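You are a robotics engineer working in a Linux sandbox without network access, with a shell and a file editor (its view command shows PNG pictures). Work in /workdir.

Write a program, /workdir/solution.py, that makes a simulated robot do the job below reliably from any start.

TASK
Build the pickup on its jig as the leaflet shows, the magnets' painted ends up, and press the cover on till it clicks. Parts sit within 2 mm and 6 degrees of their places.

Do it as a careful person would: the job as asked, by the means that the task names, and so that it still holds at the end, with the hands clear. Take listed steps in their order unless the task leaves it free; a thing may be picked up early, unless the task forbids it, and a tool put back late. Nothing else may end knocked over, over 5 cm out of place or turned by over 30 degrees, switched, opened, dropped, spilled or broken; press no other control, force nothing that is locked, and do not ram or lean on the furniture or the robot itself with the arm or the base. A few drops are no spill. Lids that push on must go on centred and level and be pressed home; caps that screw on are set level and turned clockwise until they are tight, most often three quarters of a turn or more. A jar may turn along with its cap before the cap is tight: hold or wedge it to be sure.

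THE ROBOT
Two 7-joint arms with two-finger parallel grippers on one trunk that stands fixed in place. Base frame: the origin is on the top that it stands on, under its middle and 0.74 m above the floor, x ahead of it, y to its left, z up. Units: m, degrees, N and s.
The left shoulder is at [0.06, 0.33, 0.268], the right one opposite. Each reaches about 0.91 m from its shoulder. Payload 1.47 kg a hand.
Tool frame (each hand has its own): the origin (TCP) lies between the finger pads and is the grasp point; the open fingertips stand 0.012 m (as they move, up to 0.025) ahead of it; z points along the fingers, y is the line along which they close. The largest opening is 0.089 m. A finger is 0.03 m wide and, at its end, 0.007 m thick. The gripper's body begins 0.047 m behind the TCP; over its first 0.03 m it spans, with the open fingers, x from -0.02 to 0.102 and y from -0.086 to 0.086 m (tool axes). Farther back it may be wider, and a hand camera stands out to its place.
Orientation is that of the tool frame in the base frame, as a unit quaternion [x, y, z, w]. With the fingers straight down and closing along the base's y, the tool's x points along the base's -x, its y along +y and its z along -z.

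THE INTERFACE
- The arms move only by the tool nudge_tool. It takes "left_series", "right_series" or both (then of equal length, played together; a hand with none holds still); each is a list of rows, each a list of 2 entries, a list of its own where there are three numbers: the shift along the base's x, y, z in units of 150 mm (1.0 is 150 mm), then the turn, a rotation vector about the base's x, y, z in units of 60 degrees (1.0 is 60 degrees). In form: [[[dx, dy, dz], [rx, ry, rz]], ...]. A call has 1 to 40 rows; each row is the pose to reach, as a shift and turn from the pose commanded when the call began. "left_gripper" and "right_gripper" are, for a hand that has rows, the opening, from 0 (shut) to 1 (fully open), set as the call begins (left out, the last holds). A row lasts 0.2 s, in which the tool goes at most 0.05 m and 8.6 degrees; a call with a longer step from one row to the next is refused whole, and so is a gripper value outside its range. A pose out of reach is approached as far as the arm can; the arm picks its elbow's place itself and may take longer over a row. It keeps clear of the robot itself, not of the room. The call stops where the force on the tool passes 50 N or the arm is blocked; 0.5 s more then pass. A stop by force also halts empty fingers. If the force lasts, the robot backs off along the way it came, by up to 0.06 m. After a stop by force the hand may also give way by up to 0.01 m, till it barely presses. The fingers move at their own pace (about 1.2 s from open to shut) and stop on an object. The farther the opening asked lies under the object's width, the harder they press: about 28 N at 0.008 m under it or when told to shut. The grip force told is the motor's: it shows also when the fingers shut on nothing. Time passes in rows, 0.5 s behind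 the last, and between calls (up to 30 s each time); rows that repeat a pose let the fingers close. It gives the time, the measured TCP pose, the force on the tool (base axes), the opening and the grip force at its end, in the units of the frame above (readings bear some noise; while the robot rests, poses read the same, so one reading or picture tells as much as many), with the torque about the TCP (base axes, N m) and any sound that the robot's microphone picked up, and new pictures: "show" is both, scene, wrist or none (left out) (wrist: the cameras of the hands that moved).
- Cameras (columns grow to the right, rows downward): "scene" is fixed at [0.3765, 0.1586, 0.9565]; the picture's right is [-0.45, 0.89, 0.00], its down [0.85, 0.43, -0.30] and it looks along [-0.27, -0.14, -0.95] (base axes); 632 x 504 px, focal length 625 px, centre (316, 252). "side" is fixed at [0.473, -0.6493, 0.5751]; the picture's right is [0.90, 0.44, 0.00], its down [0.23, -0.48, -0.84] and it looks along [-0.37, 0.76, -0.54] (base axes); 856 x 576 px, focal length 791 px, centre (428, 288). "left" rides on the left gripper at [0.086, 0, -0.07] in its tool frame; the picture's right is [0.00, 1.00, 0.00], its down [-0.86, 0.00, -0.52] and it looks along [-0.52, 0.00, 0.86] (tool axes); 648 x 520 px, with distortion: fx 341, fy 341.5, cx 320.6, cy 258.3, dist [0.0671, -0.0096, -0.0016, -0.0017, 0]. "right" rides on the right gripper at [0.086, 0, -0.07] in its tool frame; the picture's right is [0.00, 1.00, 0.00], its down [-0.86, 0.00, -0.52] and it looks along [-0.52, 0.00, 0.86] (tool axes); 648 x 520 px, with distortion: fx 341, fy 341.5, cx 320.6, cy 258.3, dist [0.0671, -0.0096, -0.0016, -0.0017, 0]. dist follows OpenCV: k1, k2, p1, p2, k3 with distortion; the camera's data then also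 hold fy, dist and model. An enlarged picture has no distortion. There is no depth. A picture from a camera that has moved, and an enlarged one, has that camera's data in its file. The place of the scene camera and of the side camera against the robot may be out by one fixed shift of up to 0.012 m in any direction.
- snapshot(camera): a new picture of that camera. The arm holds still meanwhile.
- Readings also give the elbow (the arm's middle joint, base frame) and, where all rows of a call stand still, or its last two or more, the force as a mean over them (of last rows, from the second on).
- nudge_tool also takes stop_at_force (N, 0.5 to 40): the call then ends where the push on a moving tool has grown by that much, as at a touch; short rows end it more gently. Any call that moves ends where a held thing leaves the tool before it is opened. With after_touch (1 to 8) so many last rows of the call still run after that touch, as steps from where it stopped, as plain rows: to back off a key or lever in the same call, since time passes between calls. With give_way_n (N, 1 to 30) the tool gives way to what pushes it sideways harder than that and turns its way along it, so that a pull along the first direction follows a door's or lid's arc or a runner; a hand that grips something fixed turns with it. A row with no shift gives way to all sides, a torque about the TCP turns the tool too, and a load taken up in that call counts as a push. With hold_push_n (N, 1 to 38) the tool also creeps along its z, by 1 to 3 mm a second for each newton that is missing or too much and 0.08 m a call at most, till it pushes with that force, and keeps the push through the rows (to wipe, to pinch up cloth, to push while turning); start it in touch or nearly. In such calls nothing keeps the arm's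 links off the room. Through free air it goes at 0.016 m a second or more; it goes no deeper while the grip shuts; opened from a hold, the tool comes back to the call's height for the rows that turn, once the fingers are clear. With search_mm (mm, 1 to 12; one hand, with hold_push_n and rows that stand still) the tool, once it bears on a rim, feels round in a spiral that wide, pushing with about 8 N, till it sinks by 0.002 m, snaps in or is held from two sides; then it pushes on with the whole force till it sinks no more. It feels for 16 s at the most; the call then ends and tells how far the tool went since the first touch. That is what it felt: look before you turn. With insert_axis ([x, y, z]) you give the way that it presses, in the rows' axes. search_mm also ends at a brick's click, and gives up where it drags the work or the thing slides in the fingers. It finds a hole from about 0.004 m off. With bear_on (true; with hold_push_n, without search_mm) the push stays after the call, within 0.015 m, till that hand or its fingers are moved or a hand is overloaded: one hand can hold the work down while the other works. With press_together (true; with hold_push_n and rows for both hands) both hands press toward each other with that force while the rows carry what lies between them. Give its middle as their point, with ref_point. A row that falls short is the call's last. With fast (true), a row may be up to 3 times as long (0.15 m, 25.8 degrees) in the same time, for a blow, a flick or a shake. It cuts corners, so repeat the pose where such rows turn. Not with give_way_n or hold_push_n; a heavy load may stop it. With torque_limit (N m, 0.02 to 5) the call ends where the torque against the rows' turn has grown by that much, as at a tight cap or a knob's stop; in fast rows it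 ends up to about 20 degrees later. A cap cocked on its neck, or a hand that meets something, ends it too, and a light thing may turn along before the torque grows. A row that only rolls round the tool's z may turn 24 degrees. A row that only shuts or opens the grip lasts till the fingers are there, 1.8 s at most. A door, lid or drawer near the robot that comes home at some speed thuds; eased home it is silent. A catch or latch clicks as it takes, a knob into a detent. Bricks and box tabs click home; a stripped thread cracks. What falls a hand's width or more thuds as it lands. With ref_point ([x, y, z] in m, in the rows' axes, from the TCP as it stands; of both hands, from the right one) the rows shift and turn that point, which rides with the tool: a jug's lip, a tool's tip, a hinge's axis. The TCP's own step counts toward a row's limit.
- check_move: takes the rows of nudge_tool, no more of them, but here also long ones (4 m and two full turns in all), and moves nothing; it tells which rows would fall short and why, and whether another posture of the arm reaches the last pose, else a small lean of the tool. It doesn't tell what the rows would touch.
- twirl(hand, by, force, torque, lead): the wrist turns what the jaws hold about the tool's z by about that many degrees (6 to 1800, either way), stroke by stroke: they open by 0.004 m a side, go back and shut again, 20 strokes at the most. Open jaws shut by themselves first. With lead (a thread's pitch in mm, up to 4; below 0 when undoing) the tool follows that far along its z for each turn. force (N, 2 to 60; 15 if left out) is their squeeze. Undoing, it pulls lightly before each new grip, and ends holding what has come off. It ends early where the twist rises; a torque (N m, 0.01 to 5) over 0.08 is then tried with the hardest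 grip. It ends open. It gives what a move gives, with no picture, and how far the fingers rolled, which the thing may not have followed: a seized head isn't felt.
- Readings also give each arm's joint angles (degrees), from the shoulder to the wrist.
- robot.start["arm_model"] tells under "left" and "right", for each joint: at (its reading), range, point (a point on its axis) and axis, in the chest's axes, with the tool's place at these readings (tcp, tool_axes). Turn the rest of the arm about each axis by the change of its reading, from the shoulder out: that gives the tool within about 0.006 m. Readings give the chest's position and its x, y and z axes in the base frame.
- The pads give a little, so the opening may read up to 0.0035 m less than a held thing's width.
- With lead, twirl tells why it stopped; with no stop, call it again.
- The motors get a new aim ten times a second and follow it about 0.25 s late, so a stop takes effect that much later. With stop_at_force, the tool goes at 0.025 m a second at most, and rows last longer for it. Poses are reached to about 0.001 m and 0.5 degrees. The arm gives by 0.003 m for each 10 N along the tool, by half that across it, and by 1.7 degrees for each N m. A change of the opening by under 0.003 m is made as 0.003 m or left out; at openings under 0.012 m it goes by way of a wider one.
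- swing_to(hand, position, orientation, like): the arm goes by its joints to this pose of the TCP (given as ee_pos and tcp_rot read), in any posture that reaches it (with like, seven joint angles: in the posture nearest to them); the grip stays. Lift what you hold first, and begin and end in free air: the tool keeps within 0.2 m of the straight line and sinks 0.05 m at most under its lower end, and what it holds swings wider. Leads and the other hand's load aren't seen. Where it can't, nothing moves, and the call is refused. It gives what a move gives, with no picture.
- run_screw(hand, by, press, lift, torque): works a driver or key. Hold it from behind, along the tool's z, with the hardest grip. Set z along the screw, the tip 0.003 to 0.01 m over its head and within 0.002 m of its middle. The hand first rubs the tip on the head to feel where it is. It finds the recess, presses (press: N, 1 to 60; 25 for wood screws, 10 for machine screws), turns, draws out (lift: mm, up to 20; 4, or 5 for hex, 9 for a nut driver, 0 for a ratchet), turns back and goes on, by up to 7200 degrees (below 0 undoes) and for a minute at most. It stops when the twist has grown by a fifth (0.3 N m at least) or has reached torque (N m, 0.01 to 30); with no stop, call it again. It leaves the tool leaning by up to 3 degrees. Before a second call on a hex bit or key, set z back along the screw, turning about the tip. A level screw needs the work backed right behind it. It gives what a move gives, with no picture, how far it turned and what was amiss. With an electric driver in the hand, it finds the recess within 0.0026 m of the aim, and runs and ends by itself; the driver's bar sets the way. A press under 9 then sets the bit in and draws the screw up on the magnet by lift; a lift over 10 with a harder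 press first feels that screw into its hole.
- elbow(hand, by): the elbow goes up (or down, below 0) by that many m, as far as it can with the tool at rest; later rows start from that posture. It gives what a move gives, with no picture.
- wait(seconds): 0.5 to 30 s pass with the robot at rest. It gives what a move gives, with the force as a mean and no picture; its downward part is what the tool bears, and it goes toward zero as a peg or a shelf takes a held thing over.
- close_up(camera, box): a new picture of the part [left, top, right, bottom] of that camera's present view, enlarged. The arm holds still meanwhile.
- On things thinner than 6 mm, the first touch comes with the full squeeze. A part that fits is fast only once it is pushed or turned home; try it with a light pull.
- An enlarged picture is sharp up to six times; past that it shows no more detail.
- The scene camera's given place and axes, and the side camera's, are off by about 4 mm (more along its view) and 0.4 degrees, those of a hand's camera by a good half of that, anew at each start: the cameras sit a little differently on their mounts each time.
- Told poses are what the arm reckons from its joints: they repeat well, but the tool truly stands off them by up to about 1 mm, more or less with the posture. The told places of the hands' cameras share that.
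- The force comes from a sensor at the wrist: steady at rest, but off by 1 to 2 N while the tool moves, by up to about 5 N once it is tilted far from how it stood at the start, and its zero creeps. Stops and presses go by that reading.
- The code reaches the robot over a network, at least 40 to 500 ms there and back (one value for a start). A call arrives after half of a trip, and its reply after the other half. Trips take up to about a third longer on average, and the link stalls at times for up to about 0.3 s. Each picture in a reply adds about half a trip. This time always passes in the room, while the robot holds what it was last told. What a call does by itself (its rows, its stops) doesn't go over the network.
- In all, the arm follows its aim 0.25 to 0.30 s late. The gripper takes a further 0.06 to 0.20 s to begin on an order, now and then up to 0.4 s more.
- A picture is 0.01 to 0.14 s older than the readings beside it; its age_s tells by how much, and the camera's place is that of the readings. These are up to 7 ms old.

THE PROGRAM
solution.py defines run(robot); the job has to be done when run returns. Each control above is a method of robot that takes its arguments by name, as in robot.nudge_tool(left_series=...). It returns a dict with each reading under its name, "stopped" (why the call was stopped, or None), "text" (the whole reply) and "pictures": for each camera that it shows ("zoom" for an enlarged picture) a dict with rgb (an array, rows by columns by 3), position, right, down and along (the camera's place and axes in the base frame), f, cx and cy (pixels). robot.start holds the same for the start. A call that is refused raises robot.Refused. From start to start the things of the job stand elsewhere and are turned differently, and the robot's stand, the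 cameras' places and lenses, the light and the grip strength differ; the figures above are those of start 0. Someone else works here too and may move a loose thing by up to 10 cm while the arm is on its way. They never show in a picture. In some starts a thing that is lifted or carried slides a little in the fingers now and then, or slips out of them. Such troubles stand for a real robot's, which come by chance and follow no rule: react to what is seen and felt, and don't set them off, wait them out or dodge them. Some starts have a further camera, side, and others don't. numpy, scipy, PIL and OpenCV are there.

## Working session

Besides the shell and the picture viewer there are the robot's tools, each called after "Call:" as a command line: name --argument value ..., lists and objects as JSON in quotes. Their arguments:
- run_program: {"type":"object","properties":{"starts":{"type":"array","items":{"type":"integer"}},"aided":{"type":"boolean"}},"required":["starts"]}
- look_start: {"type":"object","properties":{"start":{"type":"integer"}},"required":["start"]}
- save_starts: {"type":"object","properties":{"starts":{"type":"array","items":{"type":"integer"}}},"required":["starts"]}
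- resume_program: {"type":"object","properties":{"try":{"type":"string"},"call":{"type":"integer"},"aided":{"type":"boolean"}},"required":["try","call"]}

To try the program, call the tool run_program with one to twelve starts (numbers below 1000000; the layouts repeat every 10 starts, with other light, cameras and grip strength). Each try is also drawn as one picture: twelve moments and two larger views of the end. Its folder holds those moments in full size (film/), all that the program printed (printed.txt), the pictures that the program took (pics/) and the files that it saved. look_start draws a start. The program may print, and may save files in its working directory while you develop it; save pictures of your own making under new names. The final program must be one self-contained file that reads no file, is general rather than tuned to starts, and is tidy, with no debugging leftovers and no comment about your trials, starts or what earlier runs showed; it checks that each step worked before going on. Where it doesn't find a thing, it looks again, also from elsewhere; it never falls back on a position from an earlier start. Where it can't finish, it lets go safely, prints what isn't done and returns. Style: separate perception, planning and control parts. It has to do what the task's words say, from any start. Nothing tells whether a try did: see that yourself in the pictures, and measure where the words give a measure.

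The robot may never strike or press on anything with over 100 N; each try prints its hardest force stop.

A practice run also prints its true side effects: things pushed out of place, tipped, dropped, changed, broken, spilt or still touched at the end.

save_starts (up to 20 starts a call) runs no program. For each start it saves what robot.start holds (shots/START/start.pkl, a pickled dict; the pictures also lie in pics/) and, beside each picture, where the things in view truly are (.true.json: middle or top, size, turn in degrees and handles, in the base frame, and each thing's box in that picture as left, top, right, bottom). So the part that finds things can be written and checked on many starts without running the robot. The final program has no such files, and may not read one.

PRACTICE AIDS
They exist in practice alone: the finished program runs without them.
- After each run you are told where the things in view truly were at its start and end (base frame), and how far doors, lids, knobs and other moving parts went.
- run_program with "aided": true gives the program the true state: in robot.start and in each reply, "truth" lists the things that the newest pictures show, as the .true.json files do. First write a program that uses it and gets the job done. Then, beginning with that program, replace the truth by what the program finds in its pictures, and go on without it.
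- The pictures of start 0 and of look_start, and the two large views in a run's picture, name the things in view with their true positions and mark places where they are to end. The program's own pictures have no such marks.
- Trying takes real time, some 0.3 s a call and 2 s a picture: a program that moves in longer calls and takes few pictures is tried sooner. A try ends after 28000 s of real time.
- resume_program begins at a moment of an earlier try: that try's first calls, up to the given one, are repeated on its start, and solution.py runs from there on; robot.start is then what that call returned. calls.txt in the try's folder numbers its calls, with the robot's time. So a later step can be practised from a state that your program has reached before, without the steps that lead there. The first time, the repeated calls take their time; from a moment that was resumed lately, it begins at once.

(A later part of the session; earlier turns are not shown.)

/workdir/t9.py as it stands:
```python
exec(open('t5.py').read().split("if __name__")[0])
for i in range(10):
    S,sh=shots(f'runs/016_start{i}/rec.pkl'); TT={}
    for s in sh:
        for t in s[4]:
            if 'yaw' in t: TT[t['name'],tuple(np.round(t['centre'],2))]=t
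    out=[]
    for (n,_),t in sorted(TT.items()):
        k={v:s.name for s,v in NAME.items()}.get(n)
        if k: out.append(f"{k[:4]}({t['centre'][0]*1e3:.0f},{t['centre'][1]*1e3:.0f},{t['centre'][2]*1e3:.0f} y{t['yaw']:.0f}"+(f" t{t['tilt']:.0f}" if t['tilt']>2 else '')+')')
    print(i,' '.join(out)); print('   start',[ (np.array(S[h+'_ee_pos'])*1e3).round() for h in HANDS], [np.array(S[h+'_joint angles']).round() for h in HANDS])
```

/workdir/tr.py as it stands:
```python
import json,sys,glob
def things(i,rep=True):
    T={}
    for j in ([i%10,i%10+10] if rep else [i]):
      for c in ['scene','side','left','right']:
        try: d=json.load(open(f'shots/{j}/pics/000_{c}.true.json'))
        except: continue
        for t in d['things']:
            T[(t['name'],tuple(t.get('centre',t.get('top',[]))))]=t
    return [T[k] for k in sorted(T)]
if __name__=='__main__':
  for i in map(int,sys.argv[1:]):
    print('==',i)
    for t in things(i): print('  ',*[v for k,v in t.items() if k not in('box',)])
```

```bash
cd /workdir; cat src/g_job.py dev_tail.py; cat sn.py lg.sh mk.sh
```

```text
# ======================================================================================
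# The job
# ======================================================================================

@dataclass
class Hold:
    """A part in a hand."""
    pick: Option
    grip: np.ndarray  # the part's pose in the tool frame


class Job:
    STATIONS = [(180, -260), (180, 0), (180, 260), (180, -500), (180, 500), (-100, -150), (-100, 150)]
    ATTEMPTS = 6

    def __init__(self, robot):
        self.hands, self.planner, self.bench = Hands(robot), Planner(robot.start), Bench()
        self.eyes = Eyes(self.hands)
        self.hold, self.behind = None, UNSEEN_ROWS

    def run(self):
        for hand in HANDS:
            tool = self.hands.tool(hand)
            self.hands.move(hand, raised(tool, max(380 - tool[2, 3], 0)))
        for step in STEPS:
            self.build(step)

    def build(self, step):
        for _ in range(self.ATTEMPTS):
            try:
                if not self.hold:
                    self.pick(step)
                self.place(step)
                self.bench.built.append(step)
                return
            except Trouble as trouble:
                print(f"{step.name}: {trouble}")
                self.recover()
        raise Trouble(f"gave up on the {step.name}")

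    def recover(self):
        if self.hold and not self.still_holds():
            self.hold = None
        if not self.hold:
            self.bench.swap(self.bench.all(*FIXTURES, *PARTS, *MAGNETS), [])

    # ---------------------------------------------------------------------- getting about

    def room(self, *without):
        return self.bench.solids(*without) + self.behind + OUT_OF_BOUNDS

    def ranked(self, options, shape, *without):
        return self.planner.ranked(options, self.hands.postures(), shape.width, shape.opening, self.room(*without))

    def rise(self, hand):
        hover = hovering(self.hands.aims[hand])
        if hover[2, 3] > self.hands.aims[hand][2, 3] + 3:
            self.hands.move(hand, hover)

    def swing_round(self, hand, goal):
        self.rise(hand)
        route = self.planner.route(hand, self.hands.posture(hand), goal, self.hands.opening(hand), self.room(),
                                   self.hands.posture(other_hand(hand)))
        if route is None:
            raise Trouble(f"no clear way for the {hand} arm")
        for posture in route:
            self.hands.swing(hand, self.planner.arms[hand].tool(posture), posture)

    def park(self, hand):
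        if np.abs(self.hands.posture(hand) - PARKED).max() > 20:
            self.swing_round(hand, PARKED)

    def is_at(self, option):
        """Whether a short straight move takes the hand to an option's pose."""
        posture, way = self.hands.posture(option.hand), gap(self.hands.tool(option.hand), option.hover)
        return np.abs(posture - option.posture).max() < 20 and np.linalg.norm(way[:2]) < 25 and np.linalg.norm(way[3:]) < 16

    def go_above(self, option):
        self.park(other_hand(option.hand))
        if not self.is_at(option):
            self.swing_round(option.hand, option.posture)
        if not self.hold:
            self.eyes.true_up(option.hand)

    # ---------------------------------------------------------------------- looking

    def look_down_at(self, x, y, length, width):
        centre = np.array([x, y, 0.0])
        options = viewpoints(centre, 480, (0, 180), self.eyes.mounts)
        for option in self.planner.ranked(options, self.hands.postures(), 40, 40, self.room()):
            self.go_above(option)
            return self.eyes.view(option.hand, centre + np.c_[rectangle(length, width), np.zeros(4)])
        return None

    def survey(self, step):
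        """Looks over the table, and farther afield as long as the jig or a step's part is missing."""
        bench, views = self.bench, []
        for count, station in enumerate(self.STATIONS):
            if count >= 3 and bench.all(JIG) and bench.all(step.shape):
                break
            view = self.look_down_at(*station, 370, 460)
            if view:
                bench.search(view)
                views.append(view)
            if count == 2 and bench.all(JIG) and not bench.all(LEAFLET):
                self.find_leaflet()
            while count >= 2 and views:
                bench.review(views.pop())
        for shape in (JIG, step.shape):
            if not bench.all(shape):
                raise Trouble(f"the {shape.name} is nowhere to be seen")

    def find_leaflet(self):
        jig = self.bench.one(JIG).pose
        view = self.look_down_at(*carried(jig, (0, 220, 0))[:2], 260, 600)
        leaflet = view and find_fixture(LEAFLET, view, heading(jig[:3, 0]) + np.arange(-30, 31, 1.5))
        if leaflet and leaflet.support > 0.45:
            self.bench.swap([], [leaflet])
        self.behind = [back_row(jig, 230 if self.bench.all(LEAFLET) else 165)]

    # ---------------------------------------------------------------------- picking

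    def placings(self, step, hand, grip, *without):
        seat = self.bench.seated(step).pose
        options = [Option(hand, raised(seat @ flat(0, 0, 0, turn), step.caught) @ inverse(grip), 0.0, UP * 22)
                   for turn in step.shape.turns]
        return self.ranked(options, step.shape, *without)

    def plan_pick(self, step, things):
        """The cheapest way of taking one of some things that also lets the hand set it in its place."""
        best, placing = None, {}
        for thing in things:
            options = [Option(hand, tool, g.cost, 22 * (UP if thing.lies else thing.pose[:3, 2]), thing, g)
                       for tool, g in thing.grasps() for hand in HANDS]
            for option in itertools.islice(self.ranked(options, step.shape, thing), 40):
                if best and option.cost > best.cost - 25:
                    break
                key = option.hand, option.grasp
                if key not in placing:
                    placing[key] = next(self.placings(step, option.hand, inverse(option.grasp.tool), thing), None)
                if placing[key] and (not best or option.cost + placing[key].cost < best.cost):
                    best = replace(option, cost=option.cost + placing[key].cost)
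        if not best:
            raise Trouble("no way of taking it and setting it in")
        return best

    def follow_up(self, option, thing):
        """The same option for its thing as newly seen, if that still serves."""
        if thing.lies != option.thing.lies:
            return None
        tool = min((tool for tool, g in thing.grasps() if g is option.grasp),
                   key=lambda tool: np.linalg.norm(gap(tool, option.tool)[3:]))
        again = replace(option, tool=tool, thing=thing, cost=0.0, posture=None, way_out=22 * (UP if thing.lies else thing.pose[:3, 2]))
        return next(filter(self.is_at, self.ranked([again], thing.shape, thing)), None)

    def approach(self, step):
        """Brings a hand close over a step's part, looking ever more closely; gives the grasp to take."""
        bench, eyes = self.bench, self.eyes
        for _ in range(5):
            if not (bench.all(JIG) and bench.all(step.shape)):
                self.survey(step)
            option = self.plan_pick(step, bench.all(step.shape))
            self.go_above(option)
            self.hands.move(option.hand, option.hover, step.shape.opening)
            wide = eyes.view_round(option.hand, option.thing.middle, 100)
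            bench.review(wide)
            thing = bench.nearest(step.shape, option.thing.middle, 20)
            option = thing and self.follow_up(option, thing)
            if not option:
                continue
            self.hands.move(option.hand, option.close)
            close = eyes.view_round(option.hand, thing.middle, 52)
            measured = bench.measure(thing, [close, wide])
            bench.swap([thing], [measured] if measured else [])
            option = measured and self.follow_up(option, measured)
            if option:
                return option
        raise Trouble("it could not be made out well enough to take it")

    def pick(self, step):
        option = self.approach(step)
        hands, hand, thing = self.hands, option.hand, option.thing
        self.planner.shunned.append(option)
        hands.feel_towards(hand, hands.line_up(hand, option.tool, [0.85 * option.way_out]), 4)
        if gap(option.tool, hands.tool(hand))[:3] @ unit(option.way_out) > 2:
            raise Trouble("the fingers met something on their way down")
        hands.set_opening(hand, 0)
        self.hold = Hold(option, inverse(option.grasp.tool))
        if not self.still_holds():
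            width = hands.opening(hand)
            self.let_go()
            raise Trouble(f"the fingers closed to {width:.1f} mm")
        self.bench.swap([thing], [])
        self.planner.shunned.clear()
        hands.move(hand, option.close, step=8.0)

    def still_holds(self):
        return abs(self.hands.opening(self.hold.pick.hand) - self.hold.pick.thing.shape.width) < 1.2

    def let_go(self):
        pick, self.hold = self.hold.pick, None
        self.hands.set_opening(pick.hand, pick.thing.shape.opening)

    # ---------------------------------------------------------------------- placing

    def view_assembly(self, hand, step, held=None):
        """Looks at the assembly and corrects where it is believed to stand."""
        bench = self.bench
        base = bench.seated(STEPS[1]) if STEPS[1] in bench.built else bench.one(JIG)
        view = self.eyes.view(hand, np.vstack([base.corners, (held or bench.seated(step)).corners]))
        if not bench.sight_assembly(view, (held or bench.seated(step)).solids):
            raise Trouble("the jig is not where it was")
        return view

    def sight_held(self, step):
        """Measures the assembly and the held part in one picture; gives the tool pose that seats the part."""
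        hand = self.hold.pick.hand
        tool = self.hands.tool(hand)
        view = self.view_assembly(hand, step, Thing(step.shape, tool @ self.hold.grip))
        held = find_held(step.shape, tool, self.hold.grip, view)
        if held.support < 0.4:
            raise Trouble("it can't be made out between the fingers")
        self.hold.grip = inverse(tool) @ held.pose
        seat = self.bench.seated(step).pose
        return min((seat @ flat(0, 0, 0, turn) @ inverse(self.hold.grip) for turn in step.shape.turns),
                   key=lambda pose: np.linalg.norm(gap(tool, pose)[3:]))

    def place(self, step):
        hands, hand = self.hands, self.hold.pick.hand
        option = next(self.placings(step, hand, self.hold.grip), None)
        if not option:
            raise Trouble("the hand can't bring it to its place")
        self.go_above(option)
        goal = raised(option.tool, -step.caught)
        sighting = max(thing.corners[:, 2].max() for thing in [self.bench.one(JIG)] + self.bench.assembly()) + 7 - step.seat[2, 3]
        for _ in range(3):
            hands.move(hand, raised(goal, sighting))
            goal, before = self.sight_held(step), goal
            way = gap(before, goal)
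            if np.linalg.norm(way[:3]) < 2.5 and np.linalg.norm(way[3:]) < 2:
                break
        self.insert(step, goal)
        self.let_go()
        hands.move(hand, raised(hands.aims[hand], 24), step=10.0)
        self.see_home(step, hand)

    def insert(self, step, goal):
        """Lowers the held part on to its pins or into its hole, by touch."""
        hands, hand = self.hands, self.hold.pick.hand

        def lift():
            return gap(goal, hands.tool(hand))[2]

        aim = hands.line_up(hand, goal, [UP * (step.mouth + 4), UP * (step.mouth + 2)], self.hold.grip)
        hands.feel_towards(hand, raised(aim, step.aim), 8 if step.shape is COVER else 4)
        if lift() > step.caught and step.shape in MAGNETS:
            hands.feel_for_hole(hand, 6, 3.5)
        if lift() > step.caught + 1 or not self.still_holds():
            raise Trouble(f"it stays {lift():.1f} mm above its seat")

    def see_home(self, step, hand):
        """Sees that a part that was let go sits in its place, and presses on it where that is needed."""
        lift = self.bench.lift_of(step, self.view_assembly(hand, step))
        if lift is not None and (lift > -1.5 or step.shape is COVER):
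            lift = self.press(step)
        if lift is None:
            raise Trouble("it is not in its place")
        if lift > 1.5:
            raise Trouble(f"it stands {lift:.1f} mm proud")

    def press(self, step):
        """Presses a part down with the fingertips; gives the lift at which they felt it stay."""
        hands, seated = self.hands, self.bench.seated(step)
        opening, force = (10.0, 30) if step.shape is COVER else (0.0, 6)
        offsets = (0, -4, 4) if step.shape in MAGNETS else (0,)
        options = [Option(hand, seated.pose @ rigid((0, 0, step.shape.height + tip_reach(opening) + 1), fingers_down(turn))
                          @ rigid((0, offset, 0)), abs(offset), UP * 20)
                   for hand in HANDS for turn in {0, 180, *step.shape.turns} for offset in offsets]
        option = next(self.planner.ranked(options, hands.postures(), opening, opening, self.room()), None)
        if not option:
            raise Trouble("no hand can press on it")
        hand = option.hand
        self.go_above(option)
        hands.move(hand, option.close, opening)
        aim = hands.line_up(hand, option.tool, [UP * (step.caught + 4), UP * (step.caught + 2)])
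        hands.feel_towards(hand, raised(aim, -8 - force / 2), force)
        lift = gap(option.tool, hands.tool(hand))[2] + 1
        hands.move(hand, raised(aim, 24), step=10.0)
        return lift


def run(robot):
    job = Job(robot)
    try:
        job.run()
    except Trouble as trouble:
        print("Not finished:", trouble)
    for hand in HANDS:
        job.rise(hand)


import pickle as _pickle, time as _time, traceback as _tb, functools as _ft
np.set_printoptions(precision=1, suppress=True, linewidth=200)
_LOG = open('log.txt', 'w'); _R = [None]; _SNAP = []
def _log(*a):
    r = _R[0]; print(f'[{len(r.log):3d} {r.t:5.0f}]', *a, file=_LOG, flush=True)
class _Rec:
    def __init__(s, robot):
        s.r, s.start, s.Refused, s.log, s.t0, s.t, s.truth = robot, robot.start, robot.Refused, [], _time.time(), 0, {}
    def __getattr__(s, name):
        def f(**kw):
            try: r = getattr(s.r, name)(**kw)
            except s.r.Refused as e:
                s.log.append((name, kw, 'Refused: ' + str(e))); _log('   REFUSED', name, str(e)[:200]); raise
            s.log.append((name, kw, r)); s.t = r.get('t', s.t)
            if name == 'close_up':
                s.truth = r.get('truth', []); _log('   picture', kw['camera'])
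            else:
                h = kw.get('hand') or ('left' if 'left_series' in kw else 'right')
                extra = [l for l in r['text'].split('\n') if not l.startswith(('left_', 'right_', 'chest', 't:', 'left joints', 'right joints'))]
                q = np.array(r[h + '_joint angles'])
                _log('  ', name[:5], h[0], np.array(r[h + '_ee_pos']) * 1e3, 'w', round(r[h + '_grip_width'] * 1e3, 1), 'F', np.array(r[h + '_force']), q.round().astype(int),
                     ('dq %.0f' % np.abs(q - kw['like']).max()) if 'like' in kw else '', *[f'{k}={v}' for k, v in kw.items() if k in ('stop_at_force', 'search_mm')], ' | '.join(extra)[:170])
            return r
        return f
_NAME = {PLATE: 'copper base plate', BOBBIN: 'wound bobbin', COVER: 'pickup cover', JIG: 'pickup jig', RACK: 'magnet rack', BOARD: 'pickup parts board', RED_MAGNET: 'red-tipped pole magnet', BLUE_MAGNET: 'blue-tipped pole magnet', LEAFLET: 'pickup leaflet'}
def _s(t):
    if isinstance(t, Thing):
        s = f'<{t.shape.name[:6]} {t.pose[:3, 3]} y{heading(t.pose[:3, 0]):.0f} t{t.tilt:.1f} s{t.support:.2f}/{t.sight:.2f}'
        c = t.middle if t.shape not in (PLATE, BOBBIN) else t.middle - 4 * t.pose[:3, 1]
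        cand = [x for x in _R[0].truth if x['name'] == _NAME.get(t.shape) and 'centre' in x]
        if cand and t.shape is not LEAFLET:
            x = min(cand, key=lambda x: np.linalg.norm(np.array(x['centre']) * 1e3 - c)); e = c - np.array(x['centre']) * 1e3
            if np.linalg.norm(e) < 30: s += f" err{e} tt{x.get('tilt')}"
        return s + '>'
    if isinstance(t, Option):
        return f'<opt {t.hand} c{t.cost:.0f} {t.tool[:3, 3]} lean{angle_between(t.tool[:3, 2], -UP):.0f} yaw{heading(t.tool[:3, 0]):.0f} g{t.grasp.cost if t.grasp else 0:.0f} {None if t.posture is None else t.posture.round().astype(int)}>'
    if isinstance(t, Step): return t.name
    if isinstance(t, list): return '[' + ' '.join(_s(x) for x in t) + ']'
    if isinstance(t, np.ndarray): return str(t[:3, 3] if t.shape == (4, 4) else t)
    return str(t)
def _wrap(owner, name, show=lambda a, r: _s(r)):
    f = owner[name] if isinstance(owner, dict) else getattr(owner, name)
    def g(*a, **k):
        t0 = _time.process_time(); r = f(*a, **k); _log(name, show(a, r), f'({_time.process_time() - t0:.1f}s)'); return r
    owner.__setitem__(name, g) if isinstance(owner, dict) else setattr(owner, name, g)
def _snap(tag, view, things): _SNAP.append((len(_R[0].log), tag, view.pose, [(t.shape.name, t.pose) for t in things if t]))
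def _things(a, r): _snap('review', a[1], a[0].things); return '\n      '.join([''] + [_s(t) for t in a[0].things if a[1].frames(t.middle)])
_wrap(Bench, 'review', _things)
_wrap(Bench, 'measure', lambda a, r: (_snap('measure', a[2][0], [r]), _s(r))[1])
_wrap(Bench, 'sight_assembly', lambda a, r: (_snap('jig', a[1], [a[0].one(JIG)] + a[0].assembly()), f'{r} {_s(a[0].one(JIG))}')[1])
_wrap(Bench, 'lift_of')
_wrap(globals(), 'find_held', lambda a, r: (_snap('held', a[3], [r]), f'{_s(r)} moved {gap(a[2], inverse(a[1]) @ r.pose)}')[1])
_wrap(globals(), 'true_mount', lambda a, r: None if r is None else gap(inverse(a[1]) @ a[0].pose, r))
_wrap(Job, 'plan_pick'); _wrap(Job, 'follow_up'); _wrap(Job, 'press'); _wrap(Job, 'find_leaflet', lambda a, r: _s(a[0].bench.all(LEAFLET)))
_wrap(Planner, 'route', lambda a, r: r and len(r)); _wrap(Planner, 'explore', lambda a, r: r and len(r))
_wrap(Job, 'build', lambda a, r: '=========== done ' + a[1].name)
_print = print
def print(*a, **k):
    if not k: _print(f'[{len(_R[0].log)}]', *a); _log('!!!!', *a)
    else: _print(*a, **k)
_run = run
def run(robot):
    rec = _R[0] = _Rec(robot)
    try: _run(rec)
    except Exception: print(_tb.format_exc())
    print('real', round(_time.time() - rec.t0), 'cpu', round(_time.process_time()), 'sim', rec.t)
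    _pickle.dump((robot.start, rec.log), open('rec.pkl', 'wb')); _pickle.dump(_SNAP, open('snap.pkl', 'wb'))
exec(open('/workdir/lib.py').read())
SH={s.name:s for s in (JIG,RACK,BOARD,LEAFLET,PLATE,BOBBIN,COVER,*MAGNETS)}
class Run:
    def __init__(s,run):
        s.dir=glob.glob(f'/workdir/runs/{run}*')[0]; s.S,s.L=pickle.load(open(s.dir+'/rec.pkl','rb')); s.N=pickle.load(open(s.dir+'/snap.pkl','rb'))
    def readings(s,k):
        R=dict(s.S)
        for n,kw,r in s.L[:k]:
            if isinstance(r,dict): R.update(r)
        return R
    def view(s,k):
        n,kw,r=s.L[k-1]; assert n=='close_up',n; h=kw['camera']; R=s.readings(k); T=tool_of(R,h); w=1000*R[h+'_grip_width']
        pic=r['pictures']['zoom']; p0=camera_pose(pic)
        poses=[x[2] for x in s.N if x[0]>=k and np.linalg.norm(x[2][:3,3]-p0[:3,3])<12]
        v=View(pic,poses[0] if poses else p0,Thing(finger_shape(w),T).solids+TRUNK); v.tool=T; v.truth=r.get('truth'); return v
    def things(s,k,tag=None): return [Thing(SH[n],p) for x in s.N if x[0]==k and (tag is None or x[1]==tag) for n,p in x[3]]
if __name__=='__main__':
    R=Run(sys.argv[1]); ims=[]
    for a in sys.argv[2:]:
        k=int(a.strip('r')); v=R.view(k); im=rgb(v) if 'r' in a else draw(v,R.things(k)); cv2.putText(im,str(k),(5,25),0,0.8,(0,255,255),2); ims.append(im)
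    sheet(ims,2 if len(ims)<=4 else 3,1.0 if len(ims)<=4 else 0.8)
#!/bin/bash
# lg.sh run from to [regex to drop]
awk -v a=$2 -v b=$3 '/^\[/{n=substr($0,2,3)+0} n>=a&&n<=b' runs/$1*/log.txt | grep -v -E "picture|route|${4:-zzzz}" | sed -E 's/ +/ /g; s/\[ /[/g; s/ \]/]/g; s/ \([0-9.]+s\)//; s/stopped in row/st/; s/the force on the tool changed by as much as was asked.*/touch/' | cut -c1-190
cd /workdir; cat src/*.py dev_tail.py > solution.py; python3 -m pyflakes solution.py 2>/dev/null | head; python3 -c "import ast;ast.parse(open('solution.py').read())"
```

View /workdir/start0/pics/000_scene.png

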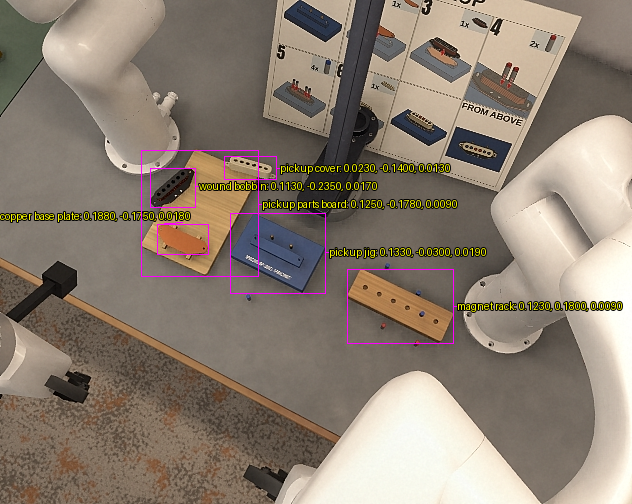

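```bash
cd /workdir; ls runs | tail -12; cat lib.py | head -60; ./lg.sh 019_start4 40 130 | head -120
```

```text
016_start5
016_start6
016_start7
016_start8
016_start9
017_start4
018_start4
019_start1
019_start3
019_start4
019_start9
020_start2
import pickle,glob,sys,time
for _f in sorted(glob.glob('/workdir/src/*.py')):
    exec(compile(open(_f).read(),_f,'exec'))
np.set_printoptions(precision=2,suppress=True,linewidth=170)
def rgb(view): return np.clip(np.exp(view.image)-12,0,255).astype('u1')[...,::-1].copy()
def draw(view,things,im=None,col=(0,255,0)):
    im=rgb(view) if im is None else im
    for t in things:
        e=facing_edges(moved_edges(t.shape.edges,t.pose),view.eye,t.solids); e=e[view.shows(e[:,0])]
        for x in view.project(e[:,0]): cv2.circle(im,(int(x[0]*16),int(x[1]*16)),14,col,-1,cv2.LINE_AA,4)
    return im
def sheet(ims,cols=3,scale=0.8,out='/workdir/pics/a.png'):
    ims=[cv2.resize(i,None,fx=scale,fy=scale,interpolation=cv2.INTER_AREA) for i in ims]
    h=max(i.shape[0] for i in ims); w=max(i.shape[1] for i in ims); ims=[np.pad(i,((0,h-i.shape[0]),(0,w-i.shape[1]),(0,0))) for i in ims]
    while len(ims)%cols: ims.append(ims[0]*0)
    cv2.imwrite(out,np.vstack([np.hstack(ims[i:i+cols]) for i in range(0,len(ims),cols)]))
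CAM=rigid((85.5,0,-70.2),Rotation.from_matrix([[0,-0.8563,-0.5165],[1,0,0],[0,-0.5165,0.8563]]).as_matrix())
class Replay:
    """Feeds recorded replies to the program's classes, in order."""
    class Refused(Exception): pass
    def __init__(s,path): s.start,s.log=pickle.load(open(path,'rb')); s.i=0
def tool_of(r,h): return rigid(1000*np.array(r[h+'_ee_pos']),Rotation.from_quat(r[h+'_tcp_rot']).as_matrix())
def shots(path):
    """(hand, picture, tool, opening, truth, index) of every close_up of a record"""
    S,L=pickle.load(open(path,'rb')); out=[]; R=dict(S)
    for i,(n,k,r) in enumerate(L):
        if isinstance(r,dict): R.update(r)
        if n=='close_up' and isinstance(r,dict):
            h=k['camera']; out.append((h,r['pictures']['zoom'],tool_of(R,h),1000*R[h+'_grip_width'],r.get('truth'),i))
    return S,out
def mount0(S,h): return inverse(tool_of(S,h))@camera_pose(S['pictures'][h])
def mkview(shot,mount):
    h,p,T,w=shot[:4]; return View(p,T@mount,Thing(finger_shape(w),T).solids+TRUNK)
[40 71] nudge r [162.6 30.8 66.1] w 30.0 F [0.1 0. -0.3] [-16 51 91 143 -65 61 -150] 
[41 72] nudge r [162. 29.8 64.2] w 30.0 F [0.2 0.6 -0.1] [-16 51 90 143 -65 60 -149] 
[42 74] nudge r [162.7 30.2 54.9] w 30.0 F [-0.2 -0.4 0.3] [-15 51 88 143 -66 59 -149] stop_at_force=4 st 7 (right hand): touch
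[43 75] nudge r [162.8 30.3 54.9] w 40.0 F [0.1 0. 0.] [-15 51 88 143 -66 59 -149] 
[44 76] nudge r [163. 30.7 79.] w 40.0 F [-0.1 0.2 -0.2] [-18 51 94 143 -63 62 -151] 
[45 76] sight_assembly True <jig [167. 30. 1.3] y-90 t0.2 s0.81/0.56 err[-0. -0.1 0.3] tt0>
[45 76] lift_of 0.4440811854957971
[46 78] nudge r [167.2 29.9 75.9] w 0.0 F [-0.2 0.1 -0.1] [-18 52 93 142 -62 62 -152] 
[47 79] nudge r [167.3 30.2 66.7] w 0.0 F [-0.2 -0.1 -0.1] [-17 52 91 142 -64 61 -151] 
[48 79] nudge r [167.3 29.9 64.4] w 0.0 F [0.3 0. 0.] [-17 52 90 143 -65 60 -151] 
[49 82] nudge r [167.1 29.8 53.4] w 0.0 F [0.1 0.5 0.6] [-16 52 88 143 -66 59 -150] stop_at_force=6 st 9 (right hand): touch
[50 83] nudge r [166.3 29.3 79.8] w 0.0 F [-0.1 0.1 0.1] [-18 51 94 142 -62 62 -152] 
[50 83] press -1.171576085435234
[50 83] build =========== done base plate
[50 83] plan_pick <opt right c33 [175.9 176.9 41.6] lean0 yaw-92 g0 [12 55 82 110 -58 73 -153]>
[51 85] nudge r [166.7 29.2 121.4] w 0.0 F [0.3 0.2 -0.5] [-22 52 102 141 -56 68 -154] 
[52 86] swing r [176.3 177.4 121.1] w 0.0 F [0. 0.2 0.] [12 53 81 110 -57 71 -154] dq 2 
[53 88] nudge r [176.3 177.3 121.2] w 26.0 F [0.3 0.2 -0.2] [12 53 81 110 -57 71 -154] 
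[54 88] review 
 <board [171.1 177.3 0.6] y88 t0.2 s0.98/0.95 err[0.1 0.3 -3.9] tt0>
 <bobbin [176.1 177.1 9.7] y-92 t0.4 s0.86/1.00 err[0.1 0.2 0.2] tt0>
[54 88] follow_up <opt right c9 [176.1 176.9 41.7] lean0 yaw-92 g0 [15 41 72 112 -45 62 -160]>
[55 90] nudge r [176.5 176.4 63.5] w 26.0 F [-0.2 -0.1 -0.1] [15 57 75 112 -62 66 -152] 
[56 90] measure <bobbin [176.1 177. 9.3] y-92 t0.5 s0.83/0.98 err[0.2 0.1 -0.2] tt0>
[56 90] follow_up <opt right c9 [176.2 176.8 41.3] lean0 yaw-92 g0 [15 41 72 112 -45 62 -160]>
[57 91] nudge r [176.6 176.9 60.2] w 26.0 F [-0.2 0.2 -0.1] [15 57 74 112 -62 65 -152] 
[58 93] nudge r [176.4 176.8 41.7] w 26.0 F [0.3 -0.1 -0.1] [16 58 72 112 -64 63 -151] stop_at_force=4 
[59 95] nudge r [176.5 176.7 41.7] w 15.9 F [0.2 0. -0.1] [16 58 72 112 -64 63 -151] 
[60 96] nudge r [176.9 176.8 63.6] w 15.9 F [0. -0.1 -0.6] [14 56 74 112 -62 65 -152] 
[61 97] nudge r [177. 175.7 121.] w 15.9 F [0. 0.1 -0.7] [12 53 81 110 -56 71 -154] 
[62 99] swing r [167.1 30. 121.3] w 15.9 F [0.1 0.3 -0.5] [-22 55 102 140 -58 70 -153] dq 0 
[63 100] nudge r [167.3 29.7 77.4] w 15.9 F [0.2 -0.2 -0.5] [-18 54 93 142 -64 64 -151] 
[64 100] sight_assembly True <jig [166.8 30.1 0.9] y-90 t0.1 s0.90/0.43 err[-0.2 0. -0.1] tt0>
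[64 100] find_held <bobbin [167.4 29.2 45.5] y-90 t0.6 s0.92/0.68 err[-0.7 0.3 0.] tt0> moved [0.5 -0. -0.1 0.3 0.5 0.]
[65 101] nudge r [167.4 30. 75.] w 15.9 F [-0.2 0.3 -0.5] [-18 54 93 142 -65 64 -151] 
[66 102] nudge r [166.8 30.7 73.1] w 15.9 F [0.1 0. -0.7] [-18 55 92 142 -65 64 -151] 
[67 103] nudge r [167.5 30.4 61.7] w 15.9 F [-0.3 0. 1.6] [-17 55 90 143 -67 62 -150] stop_at_force=4 
[68 105] nudge r [167.6 30.4 60.8] w 26.0 F [-0.2 -0.3 0.] [-17 55 90 143 -67 62 -150] 
[69 106] nudge r [167. 30.3 85.7] w 26.0 F [-0.2 0. -0.2] [-19 54 95 142 -63 65 -152] 
[70 106] sight_assembly True <jig [166.7 29.9 1.4] y-90 t0.1 s0.80/0.53 err[-0.3 -0.1 0.4] tt0>
[70 106] lift_of -0.02582624377847864
[71 107] nudge r [166.8 30.3 91.3] w 0.0 F [0.1 -0.1 -0.4] [-19 54 96 142 -62 66 -152] 
[72 108] nudge r [167.5 29.8 79.2] w 0.0 F [0.3 0. 0.1] [-18 54 94 142 -64 64 -151] 
[73 109] nudge r [166.6 30. 76.6] w 0.0 F [0. 0.2 -0.1] [-18 54 93 142 -64 64 -150] 
[74 111] nudge r [166.5 30.4 68.6] w 0.0 F [-0.1 0.1 0.4] [-17 54 92 142 -65 63 -150] stop_at_force=6 st 7 (right hand): touch
[75 112] nudge r [166.6 29.5 94.5] w 0.0 F [0.1 0.3 -0.4] [-20 54 97 142 -61 66 -152] 
[75 112] press -1.1008001553886828
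[75 112] build =========== done bobbin
[75 112] plan_pick <opt left c34 [224.4 -130.3 39.2] lean0 yaw-90 g0 [67 11 3 122 -1 47 -19]>
[76 119] nudge r [166.7 29.6 120.5] w 0.0 F [0.3 -0.2 -0.5] [-22 54 102 140 -58 70 -154] 
[76 119] explore 3
[77 121] swing r [178.3 105.9 164.9] w 0.0 F [0.2 -0.1 -0.5] [5 34 81 114 -34 76 -112] dq 1 
[78 122] swing r [101.7 199.6 348.8] w 0.0 F [-0.1 0. -0.3] [32 15 61 88 -11 82 -70] dq 1 
[79 122] REFUSED swing_to it found no way there; nothing moved
[79 122] !!!! red magnet in hole 3: the robot refused a move: it found no way there; nothing moved
[80 124] swing r [267.1 -22. 372.9] w 0.0 F [-0.2 -0.2 -0.2] [37 -13 23 105 -7 97 -110] dq 0 
[81 126] swing r [246.2 -258.8 389.] w 0.0 F [-0.2 0.2 -0.2] [42 -41 -15 122 -2 112 -150] dq 1 
[83 130] swing r [246.3 1.1 389.] w 0.0 F [0. 0.1 -0.3] [56 -10 -4 101 12 99 -126] dq 2 
[85 134] swing r [144.8 -5.1 650.2] w 0.0 F [0.2 -0.1 -0.3] [71 -20 -1 71 7 104 -64] dq 2 
[86 137] swing r [59.7 -195.6 841.] w 0.0 F [-0.3 -0.1 -0.3] [88 -30 -1 39 3 110 -1] dq 3 
[87 140] swing l [86.1 209. 647.6] w 40.4 F [0.2 -0.2 0.] [62 -56 4 90 2 110 19] dq 2 
[88 142] swing l [119.2 261.3 393.2] w 40.4 F [-0.2 -0.3 0.3] [41 -80 9 138 -2 111 42] dq 0 
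[89 142] review 
 <jig [167.9 29.4 1.7] y-90 t0.1 s0.68/1.00 err[0.9 -0.5 0.7] tt0>
 <board [167.3 177.3 -0.4] y88 t0.1 s0.99/1.00 err[-3.7 0.3 -4.9] tt0>
 <cover [281.4 125.1 -6.6] y60 t1.5 s0.93/1.00 err[-2.4 -1. -6.6] tt0>
 <blue m [78. 63.1 -0.5] y-90 t0.2 s1.00/1.00 err[-4. 0.1 -1.] tt0>
[89 142] review 
 <jig [167.9 29.4 1.7] y-90 t0.1 s0.85/0.76 err[0.9 -0.5 0.7] tt0>
 <rack [177.6 -180.6 2.] y90 t0.0 s1.00/0.81>
 <board [172.4 176.1 0.2] y88 t0.3 s0.99/0.91 err[1.4 -0.9 -4.3] tt0>
 <cover [286.2 126.3 -2.8] y61 t0.8 s0.95/1.00 err[2.2 0.4 -2.8] tt0>
 <red ma [142.7 -161.2 -0.4] y90 t0.3 s0.96/1.00 err[0.6 -1.1 -0.4] tt0>
 <red ma [223.9 -131.1 -0.2] y90 t0.2 s1.00/1.00 err[0.8 -1.1 -0.2] tt0>
 <blue m [178.6 -194.3 9.9] y89 t5.1 s1.00/0.65 err[1. -1.7 -0.6] tt0>
 <blue m [220.9 -226.9 -0.4] y90 t0.1 s1.00/1.00 err[0.9 -1.9 -0.9] tt0>
 <blue m [82.6 62.6 -0.4] y-90 t0.1 s1.00/1.00 err[0.6 -0.4 -0.9] tt0>
 <blue m [212.8 -186.6 -0.4] y90 t0.1 s1.00/1.00 err[0.8 -1.6 -0.9] tt0>
[89 142] review 
 <rack [178.7 -180.7 1.2] y90 t0.1 s1.00/0.98>
 <red ma [224.9 -130.2 -0.5] y90 t0.3 s1.00/1.00 err[1.9 -0.2 -0.5] tt0>
 <red ma [143.7 -160.3 -0.1] y90 t0.2 s1.00/1.00 err[1.7 -0.3 -0.1] tt0>
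 <blue m [178.4 -189. 10.6] y88 t11.7 s1.00/0.70 err[1.6 1. -0.1] tt0>
 <blue m [214.1 -185.2 -0.3] y90 t0.5 s0.94/1.00 err[2. -0.2 -0.8] tt0>
 <blue m [222. -225.3 -0.4] y90 t0.3 s0.59/1.00 err[2. -0.3 -0.9] tt0>
[89 142] plan_pick <opt left c32 [224.8 -130.2 39.2] lean0 yaw-0 g0 [67 11 3 122 -1 47 71]>
[90 154] swing l [229.2 50.2 347.9] w 40.4 F [0.1 0.2 0.] [52 -34 8 129 0 79 56] dq 2 
[91 156] swing l [224.8 -130.4 120.7] w 40.4 F [-0.2 0.3 0.3] [68 12 3 121 -1 47 72] dq 0 
[92 157] nudge l [224.5 -130. 121.4] w 13.6 F [0. -0.1 0.1] [68 11 3 122 -1 47 72] 
[93 157] review 
 <red ma [143.7 -160.3 -0.1] y90 t0.2 s1.00/1.00 err[1.7 -0.3 -0.1] tt0>
 <rack [176.6 -179.3 0.2] y90 t0.1 s0.98/0.78 err[-0.4 0.7 -0.3] tt0>
 <red ma [222. -129.1 -1.1] y90 t0.2 s0.97/1.00 err[-1. 0.9 -1.1] tt0>
 <blue m [166.8 -196. 11.3] y93 t32.9 s0.93/0.72 err[-5.5 -1.8 -0.7] tt0>
 <blue m [219.2 -224.8 -1.2] y90 t0.2 s1.00/1.00 err[-0.8 0.2 -1.7] tt0>
 <blue m [211.6 -184.2 0.3] y90 t0.3 s0.95/1.00 err[-0.4 0.8 -0.2] tt0>
[93 157] follow_up <opt left c1 [222.1 -129.1 38.6] lean0 yaw0 g0 [67 11 4 122 -1 47 71]>
[94 159] nudge l [222.6 -129.4 60.4] w 13.6 F [0. -0.3 0.6] [67 18 3 124 -1 38 72] 
[95 159] measure <red ma [221.4 -129.2 -2.5] y90 t0.1 s0.95/1.00 err[-1.6 0.8 -2.5] tt0>
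[95 159] follow_up <opt left c0 [221.4 -129.3 37.2] lean0 yaw0 g0 [67 11 3 122 -1 47 71]>
[96 160] nudge l [221.4 -129.6 56.2] w 13.6 F [-0.1 0.1 0.2] [68 18 3 124 -2 37 72] 
[97 163] nudge l [221.3 -129.5 37.7] w 13.6 F [-0.2 0.4 0.4] [68 21 3 125 -2 34 72] stop_at_force=4 
[98 164] nudge l [221.2 -129.4 37.6] w 6.4 F [0. 0.2 0.4] [68 21 3 125 -2 34 72] 
[99 166] nudge l [221. -129.4 59.2] w 6.4 F [0.1 0.1 0.2] [67 18 3 124 -2 38 72] 
[100 167] nudge l [221.8 -129.1 120.8] w 6.4 F [0.4 0.2 -0.2] [67 11 4 122 -1 47 71] 
[101 169] swing l [168.1 34.9 121.5] w 6.4 F [-0.2 -0.3 -0.1] [65 -21 5 157 3 44 83] dq 3 
[102 170] nudge l [168.4 34.8 94.7] w 6.4 F [-0.5 0. 0.3] [64 -17 6 159 3 38 83] 
[103 170] sight_assembly True <jig [167.2 30.7 0.2] y-90 t0.2 s0.92/0.83 err[0.2 0.7 -0.8] tt0>
[103 170] find_held <red ma [168.1 35. 54.8] y-165 t1.0 s0.88/0.75 err[-1.7 0.1 -2.2] tt0> moved [-0.1 -0.3 0.2 1.3 -0.4 -180.]
[104 171] nudge l [167.5 35.5 88.2] w 6.4 F [0.1 0.4 -0.2] [64 -16 7 159 2 37 84] 
[105 172] nudge l [166.6 35.1 86.3] w 6.4 F [-0.2 0. 0.1] [64 -15 7 159 2 36 84] 
[106 173] nudge l [167.4 35.2 81.7] w 6.4 F [-0.3 -0.1 0.5] [64 -14 7 159 2 35 84] stop_at_force=4 st 5 (left hand): touch
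[107 178] nudge l [165.4 36.1 68.3] w 6.4 F [-0.3 -0.2 1.2] [64 -12 8 160 2 32 85] search_mm=3.5 the left tool went since the first touch: [-0.0024, 0.0014, -0.0133] | st 1 (left hand): it s
[108 180] nudge l [165.4 36.1 68.7] w 12.8 F [-0.4 0. 1.4] [64 -12 8 160 2 32 85] 
[109 181] nudge l [165. 35.7 92.6] w 12.8 F [-0.2 0.1 0.] [64 -17 8 159 3 38 84] 
[110 181] sight_assembly True <jig [167. 30.1 0.2] y-90 t0.3 s0.96/0.84 err[0.1 0.1 -0.8] tt0>
[110 181] lift_of -0.09509226847440644
[111 184] nudge l [167.2 34.7 96.1] w 0.0 F [0.2 0.3 0.4] [64 -17 7 158 3 38 83] 
[112 184] nudge l [167.1 35. 91.6] w 0.0 F [0. 0. 0.3] [64 -16 7 159 3 38 83] 
[113 185] nudge l [167. 35.3 89.7] w 0.0 F [-0.1 -0.1 0.3] [64 -16 7 159 3 37 83] 
```

```bash
cd /workdir; python3 t9.py 2>&1 | cut -c1-260 | head -60; cat t16.py; cat t19.py; cat sub.py
```

```text
0 blue(75,136,10 y-132) blue(93,198,10 y-110) blue(123,216,20 y-90) blue(219,-36,10 y3) base(188,-175,18 y92) rack(123,180,9 y90) cove(23,-140,13 y-77 t25) jig(133,-30,19 y90) leaf(-196,26,133 y97) boar(125,-178,9 y92) red (165,171,11 y44) red (166,228,11 y-4)
   start [array([418., 199., 303.]), array([ 435., -157.,  246.])] [array([  38.,  -20.,  -16.,  124.,   -5.,   76., -155.]), array([  83.,  -20.,  -53.,  125.,  -17.,   68., -141.])]
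1 blue(103,-237,10 y-164) blue(134,-431,10 y-4) blue(208,-401,10 y106) blue(215,-369,10 y-91) base(116,20,18 y-88) rack(177,-380,9 y-90) cove(240,25,16 y-88) jig(167,-170,19 y-90) leaf(477,-176,133 y-76) boar(179,22,9 y-88) red (144,-406,11 y37) red (177,-344,
   start [array([388., -48., 334.]), array([  68., -730.,  262.])] [array([  45.,    4.,    4.,   94.,   -0.,   81., -131.]), array([-85., -14.,  -3., 126.,  -1.,  68.,  92.])]
2 blue(109,-151,10 y13) blue(140,-169,10 y1) blue(177,-168,20 y90) blue(212,-156,10 y-39) base(124,197,18 y-90) rack(177,-180,9 y-90) cove(299,155,13 y-163 t9) jig(167,30,19 y-90) leaf(501,-13,133 y-95) boar(187,197,9 y-90) red (136,-121,11 y-144) red (206,-20
   start [array([426., 180., 289.]), array([ 404., -228.,  271.])] [array([  39.,  -17.,  -15.,  123.,   -4.,   73., -154.]), array([  77.,  -38.,  -48.,  131.,  -28.,   78., -138.])]
3 blue(118,-195,10 y172) blue(177,-316,20 y90) blue(177,-268,20 y90) blue(227,-328,10 y171) base(114,120,18 y-90) rack(177,-280,9 y-90) cove(286,97,11 y84 t30) jig(167,-70,19 y-90) leaf(502,-35,133 y-84) boar(177,120,9 y-90) red (177,-340,21 y90) red (209,-232
   start [array([388., -54., 293.]), array([ 197., -707.,  303.])] [array([  44.,    5.,    6.,  100.,   -0.,   75., -130.]), array([-69., -15.,  -1., 120.,  -0.,  75., 110.])]
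4 blue(82,63,10 y96) blue(177,-192,20 y90) blue(212,-185,10 y80) blue(220,-225,10 y-120) base(108,179,18 y-92) rack(177,-180,9 y-90) cove(284,126,7 y-119) jig(167,30,19 y-90) leaf(483,55,133 y-94) boar(171,177,9 y-92) red (142,-160,11 y-116) red (223,-130,11 y
   start [array([362., 150., 340.]), array([ 428., -176.,  245.])] [array([  53.,  -26.,  -18.,  122.,   -8.,   83., -141.]), array([  82.,  -25.,  -53.,  128.,  -21.,   69., -140.])]
5 blue(139,-381,10 y173) blue(153,-347,10 y29) blue(184,-318,20 y89) blue(280,-290,10 y-118) base(116,54,18 y-93) rack(184,-330,9 y-91) cove(241,47,16 y-93) jig(167,-120,19 y-90) leaf(462,-66,133 y-83) boar(179,50,9 y-93) red (214,-308,11 y69) red (215,-366,11
   start [array([462., -19., 297.]), array([ 187., -709.,  348.])] [array([  31.,   11.,   12.,   93.,   -2.,   77., -138.]), array([-70., -15.,  -2., 113.,  -0.,  82., 109.])]
6 blue(136,-214,10 y140) blue(177,-216,20 y90) blue(219,-194,10 y11) blue(236,-279,10 y-100) base(115,200,18 y-100) rack(177,-180,9 y-90) cove(280,139,14 y164 t9) jig(167,30,19 y-90) leaf(504,52,133 y-77) boar(177,189,9 y-100) red (141,-169,3 y-90 t90) red (22
   start [array([382.,  87., 305.]), array([ 396., -241.,  334.])] [array([  48.,  -15.,  -10.,  120.,   -3.,   75., -141.]), array([  76.,  -40.,  -43.,  123.,  -26.,   89., -139.])]
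7 blue(173,-285,20 y69) blue(205,-286,10 y-102) blue(218,-263,3 y-175 t90) blue(288,-131,10 y28) base(107,146,18 y-79) rack(186,-252,9 y-111) cove(282,179,13 y-120 t10) jig(167,-20,19 y-90) leaf(499,-31,133 y-76) boar(169,158,9 y-79) red (199,-218,21 y69) red 
   start [array([389.,  45., 282.]), array([ 392., -246.,  278.])] [array([  32.,   -8.,    8.,  117.,    1.,   71., -140.]), array([  74.,  -42.,  -46.,  132.,  -29.,   81., -138.])]
8 blue(137,-409,10 y-15) blue(177,-344,20 y-145) blue(225,-327,10 y-35) blue(250,-333,10 y-125) base(106,25,18 y-94) rack(177,-380,9 y-90) cove(303,-74,7 y-62) jig(167,-170,19 y-90) leaf(496,-121,133 y-79) boar(169,21,9 y-94) red (209,-412,11 y27) red (222,-37
   start [array([462., -34., 222.]), array([  68., -731.,  344.])] [array([  31.,   14.,   12.,  100.,   -3.,   66., -136.]), array([-86., -15.,  -2., 114.,  -1.,  82.,  92.])]
9 blue(99,-220,10 y129) blue(145,-268,10 y119) blue(141,-247,10 y18) blue(208,-333,10 y-140) base(117,88,18 y-88) rack(177,-280,9 y-90) cove(310,57,12 y31 t7) jig(167,-70,19 y-90) leaf(505,-114,133 y-80) boar(180,90,9 y-88) red (135,-225,11 y116) red (225,-312
   start [array([496., -10., 309.]), array([ 368., -526.,  349.])] [array([  24.,   16.,   16.,   85.,   -4.,   80., -139.]), array([-59., -24.,  20., 118.,   8.,  84., 139.])]
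exec(open('sn.py').read().split("if __name__")[0])
ims=[]
for run,k,shape in (('019_start4',217,BLUE_MAGNET),('019_start4',219,BLUE_MAGNET),('019_start1',96,RED_MAGNET),('019_start1',120,RED_MAGNET)):
    R=Run(run); v=R.view(k); T=R.things(k); fx=[t for t in T if t.shape in FIXTURES]
    for spot in cap_spots(shape,v):
        others=[s for s in solids_of(fx) if s.distance(spot)<40]
        G=[(Match(Thing(shape,p),[v],0.8,others).support(p,1.3),p,s) for p,s in magnet_guesses(shape,v,spot,fx)]
        up=[g for g in G if g[1][2,2]>0.999]; print(run,k,spot.round(),[(round(g[0],2),g[1][:3,3].round(1)) for g in up],'best',[(round(g[0],2),round(Thing(shape,g[1]).tilt)) for g in sorted(G,key=lambda g:-g[0])[:5]])
        F=[fit(Thing(shape,g[1]),[v],(2,2,1,.3,.3,.01),1.0,others) for g in up]; print('   ',[(round(f.support,2),round(f.sight,2),f.pose[:3,3].round(1)) for f in F])
        if not F: continue
        t=F[0]; c=v.project(t.middle).astype(int); z=int(round(14/v.scale(t.middle)))
        big=cv2.resize(rgb(v),None,fx=z,fy=z,interpolation=cv2.INTER_CUBIC); big=np.clip(255*(big/255.)**0.7,0,255).astype('u1')
        e=facing_edges(moved_edges(t.shape.edges,t.pose),v.eye,t.solids); e=e[v.shows(e[:,0],others)]
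        for x in (v.project(e[:,0])+0.5)*z-0.5: cv2.circle(big,(int(x[0]*16),int(x[1]*16)),16,(0,255,0),-1,cv2.LINE_AA,4)
        x0,y0=np.maximum(z*c-[120,180],0); ims.append(big[y0:y0+360,x0:x0+240])
sheet(ims,6,1.0)
exec(open('sn.py').read().split("if __name__")[0])
R=Run('019_start4')
for x in R.N:
    if x[1]=='review' and x[0] in (399,): print([(n,p[:3,3].round(1)) for n,p in x[3] if n=='cover'])
B=Bench(); B.things=R.things(399,'review')[-5:]; print([t.shape.name for t in B.things]); B.built=STEPS[:-1]
P=Planner(R.S); now={h:np.array(R.readings(399)[h+'_joint angles']) for h in HANDS}; t=B.one(COVER)
room=B.solids(t)+OUT_OF_BOUNDS
print([round(P.hand_cost(tool,COVER.width,COVER.opening,room),1) for tool,g in t.grasps()])
print([round(P.hand_cost(raised(B.seated(STEPS[-1]).pose,4)@g.tool,COVER.width,COVER.opening,room),1) for g in COVER.grasps])
def sub(path, a, b, n=1):
    path='/workdir/src/'+path if '/' not in path else path
    s=open(path).read(); assert a in s, (path, a); open(path,'w').write(s.replace(a,b,n))
```

```bash
cd /workdir; python3 t9.py 2>&1 | grep -v "   start" | grep -oE "^[0-9]+ |(blue|red )\([^)]*\)" | tr '\n' ' ' | sed -E 's/ ([0-9]+)  /\n\1 /g' | cut -c1-250; echo; ls runs/016_start7 runs/019_start1; cat t9.py | head -20
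```

```text
0  blue(75,136,10 y-132) blue(93,198,10 y-110) blue(123,216,20 y-90) blue(219,-36,10 y3) red (165,171,11 y44) red (166,228,11 y-4)
1 blue(103,-237,10 y-164) blue(134,-431,10 y-4) blue(208,-401,10 y106) blue(215,-369,10 y-91) red (144,-406,11 y37) red (177,-344,21 y90)
2 blue(109,-151,10 y13) blue(140,-169,10 y1) blue(177,-168,20 y90) blue(212,-156,10 y-39) red (136,-121,11 y-144) red (206,-209,11 y-61)
3 blue(118,-195,10 y172) blue(177,-316,20 y90) blue(177,-268,20 y90) blue(227,-328,10 y171) red (177,-340,21 y90) red (209,-232,11 y-23)
4 blue(82,63,10 y96) blue(177,-192,20 y90) blue(212,-185,10 y80) blue(220,-225,10 y-120) red (142,-160,11 y-116) red (223,-130,11 y86)
5 blue(139,-381,10 y173) blue(153,-347,10 y29) blue(184,-318,20 y89) blue(280,-290,10 y-118) red (214,-308,11 y69) red (215,-366,11 y-122)
6 blue(136,-214,10 y140) blue(177,-216,20 y90) blue(219,-194,10 y11) blue(236,-279,10 y-100) red (141,-169,3 y-90 t90) red (227,-163,11 y157)
7 blue(173,-285,20 y69) blue(205,-286,10 y-102) blue(218,-263,3 y-175 t90) blue(288,-131,10 y28) red (199,-218,21 y69) red (207,-194,21 y82 t17)
8 blue(137,-409,10 y-15) blue(177,-344,20 y-145) blue(225,-327,10 y-35) blue(250,-333,10 y-125) red (209,-412,11 y27) red (222,-379,11 y29)
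9 blue(99,-220,10 y129) blue(145,-268,10 y119) blue(141,-247,10 y18) blue(208,-333,10 y-140) red (135,-225,11 y116) red (225,-312,11 y-142) 

runs/016_start7:
calls.txt
film
film.png
pics
printed.txt
rec.pkl
solution.py

runs/019_start1:
calls.txt
film
film.png
log.txt
pics
printed.txt
rec.pkl
snap.pkl
solution.py
exec(open('t5.py').read().split("if __name__")[0])
for i in range(10):
    S,sh=shots(f'runs/016_start{i}/rec.pkl'); TT={}
    for s in sh:
        for t in s[4]:
            if 'yaw' in t: TT[t['name'],tuple(np.round(t['centre'],2))]=t
    out=[]
    for (n,_),t in sorted(TT.items()):
        k={v:s.name for s,v in NAME.items()}.get(n)
        if k: out.append(f"{k[:4]}({t['centre'][0]*1e3:.0f},{t['centre'][1]*1e3:.0f},{t['centre'][2]*1e3:.0f} y{t['yaw']:.0f}"+(f" t{t['tilt']:.0f}" if t['tilt']>2 else '')+')')
    print(i,' '.join(out)); print('   start',[ (np.array(S[h+'_ee_pos'])*1e3).round() for h in HANDS], [np.array(S[h+'_joint angles']).round() for h in HANDS])
```

```bash
cd /workdir; cat t5.py | head -40; nproc; ls t*.py
```

```text
exec(open('/workdir/lib.py').read())
from tr import things
M=pickle.load(open('mounts.pkl','rb'))
NAME={PLATE:'copper base plate',BOBBIN:'wound bobbin',COVER:'pickup cover',JIG:'pickup jig',RACK:'magnet rack',BOARD:'pickup parts board',RED_MAGNET:'red-tipped pole magnet',BLUE_MAGNET:'blue-tipped pole magnet',LEAFLET:'pickup leaflet'}
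def load(i):
    S,sh=shots(f'runs/016_start{i}/rec.pkl'); V=[mkview(s,M[i,s[0]]) for s in sh]
    TT={}
    for s in sh:
        for t in s[4]:
            if 'yaw' in t: TT[t['name'],tuple(np.round(t['centre'],2))]=t
    return V,list(TT.values())
def err(t,TT):
    c=t.middle if t.shape not in (PLATE,BOBBIN) else t.middle-4*t.pose[:3,1]
    if t.shape is LEAFLET: c=carried(t.pose,(0,96,133))
    cand=[x for x in TT if x['name']==NAME[t.shape]]
    if not cand: return f'{c.round()} no truth'
    x=min(cand,key=lambda x:np.linalg.norm(np.array(x['centre'])*1e3-c)); per=360/len(t.shape.turns)
    return f"{(c-np.array(x['centre'])*1e3).round(1)} yaw {(heading(t.pose[:3,0])-x['yaw']+per/2)%per-per/2:.1f} tilt {t.tilt:.0f}/{x['tilt']}"
if __name__=='__main__':
  for i in range(10):
    V,TT=load(i); print('==',i)
    for shape in (JIG,RACK,BOARD,PLATE,BOBBIN,COVER):
        t0=time.time(); f=find_fixture if shape in (JIG,RACK,BOARD) else find_part
        ts=[f(shape,g) for g in (V[1:3],V[3:5])]
        print(f'{shape.name:10s}',' | '.join(f'{t.support:.2f} '+(err(t,TT) if t.support>0.3 else '') for t in ts),round(time.time()-t0,1))
2
t1.py
t10.py
t11.py
t12.py
t13.py
t14.py
t15.py
t16.py
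t17.py
t18.py
t19.py
t2.py
t3.py
t4.py
t5.py
t6.py
t7.py
t8.py
t9.py
tr.py
```

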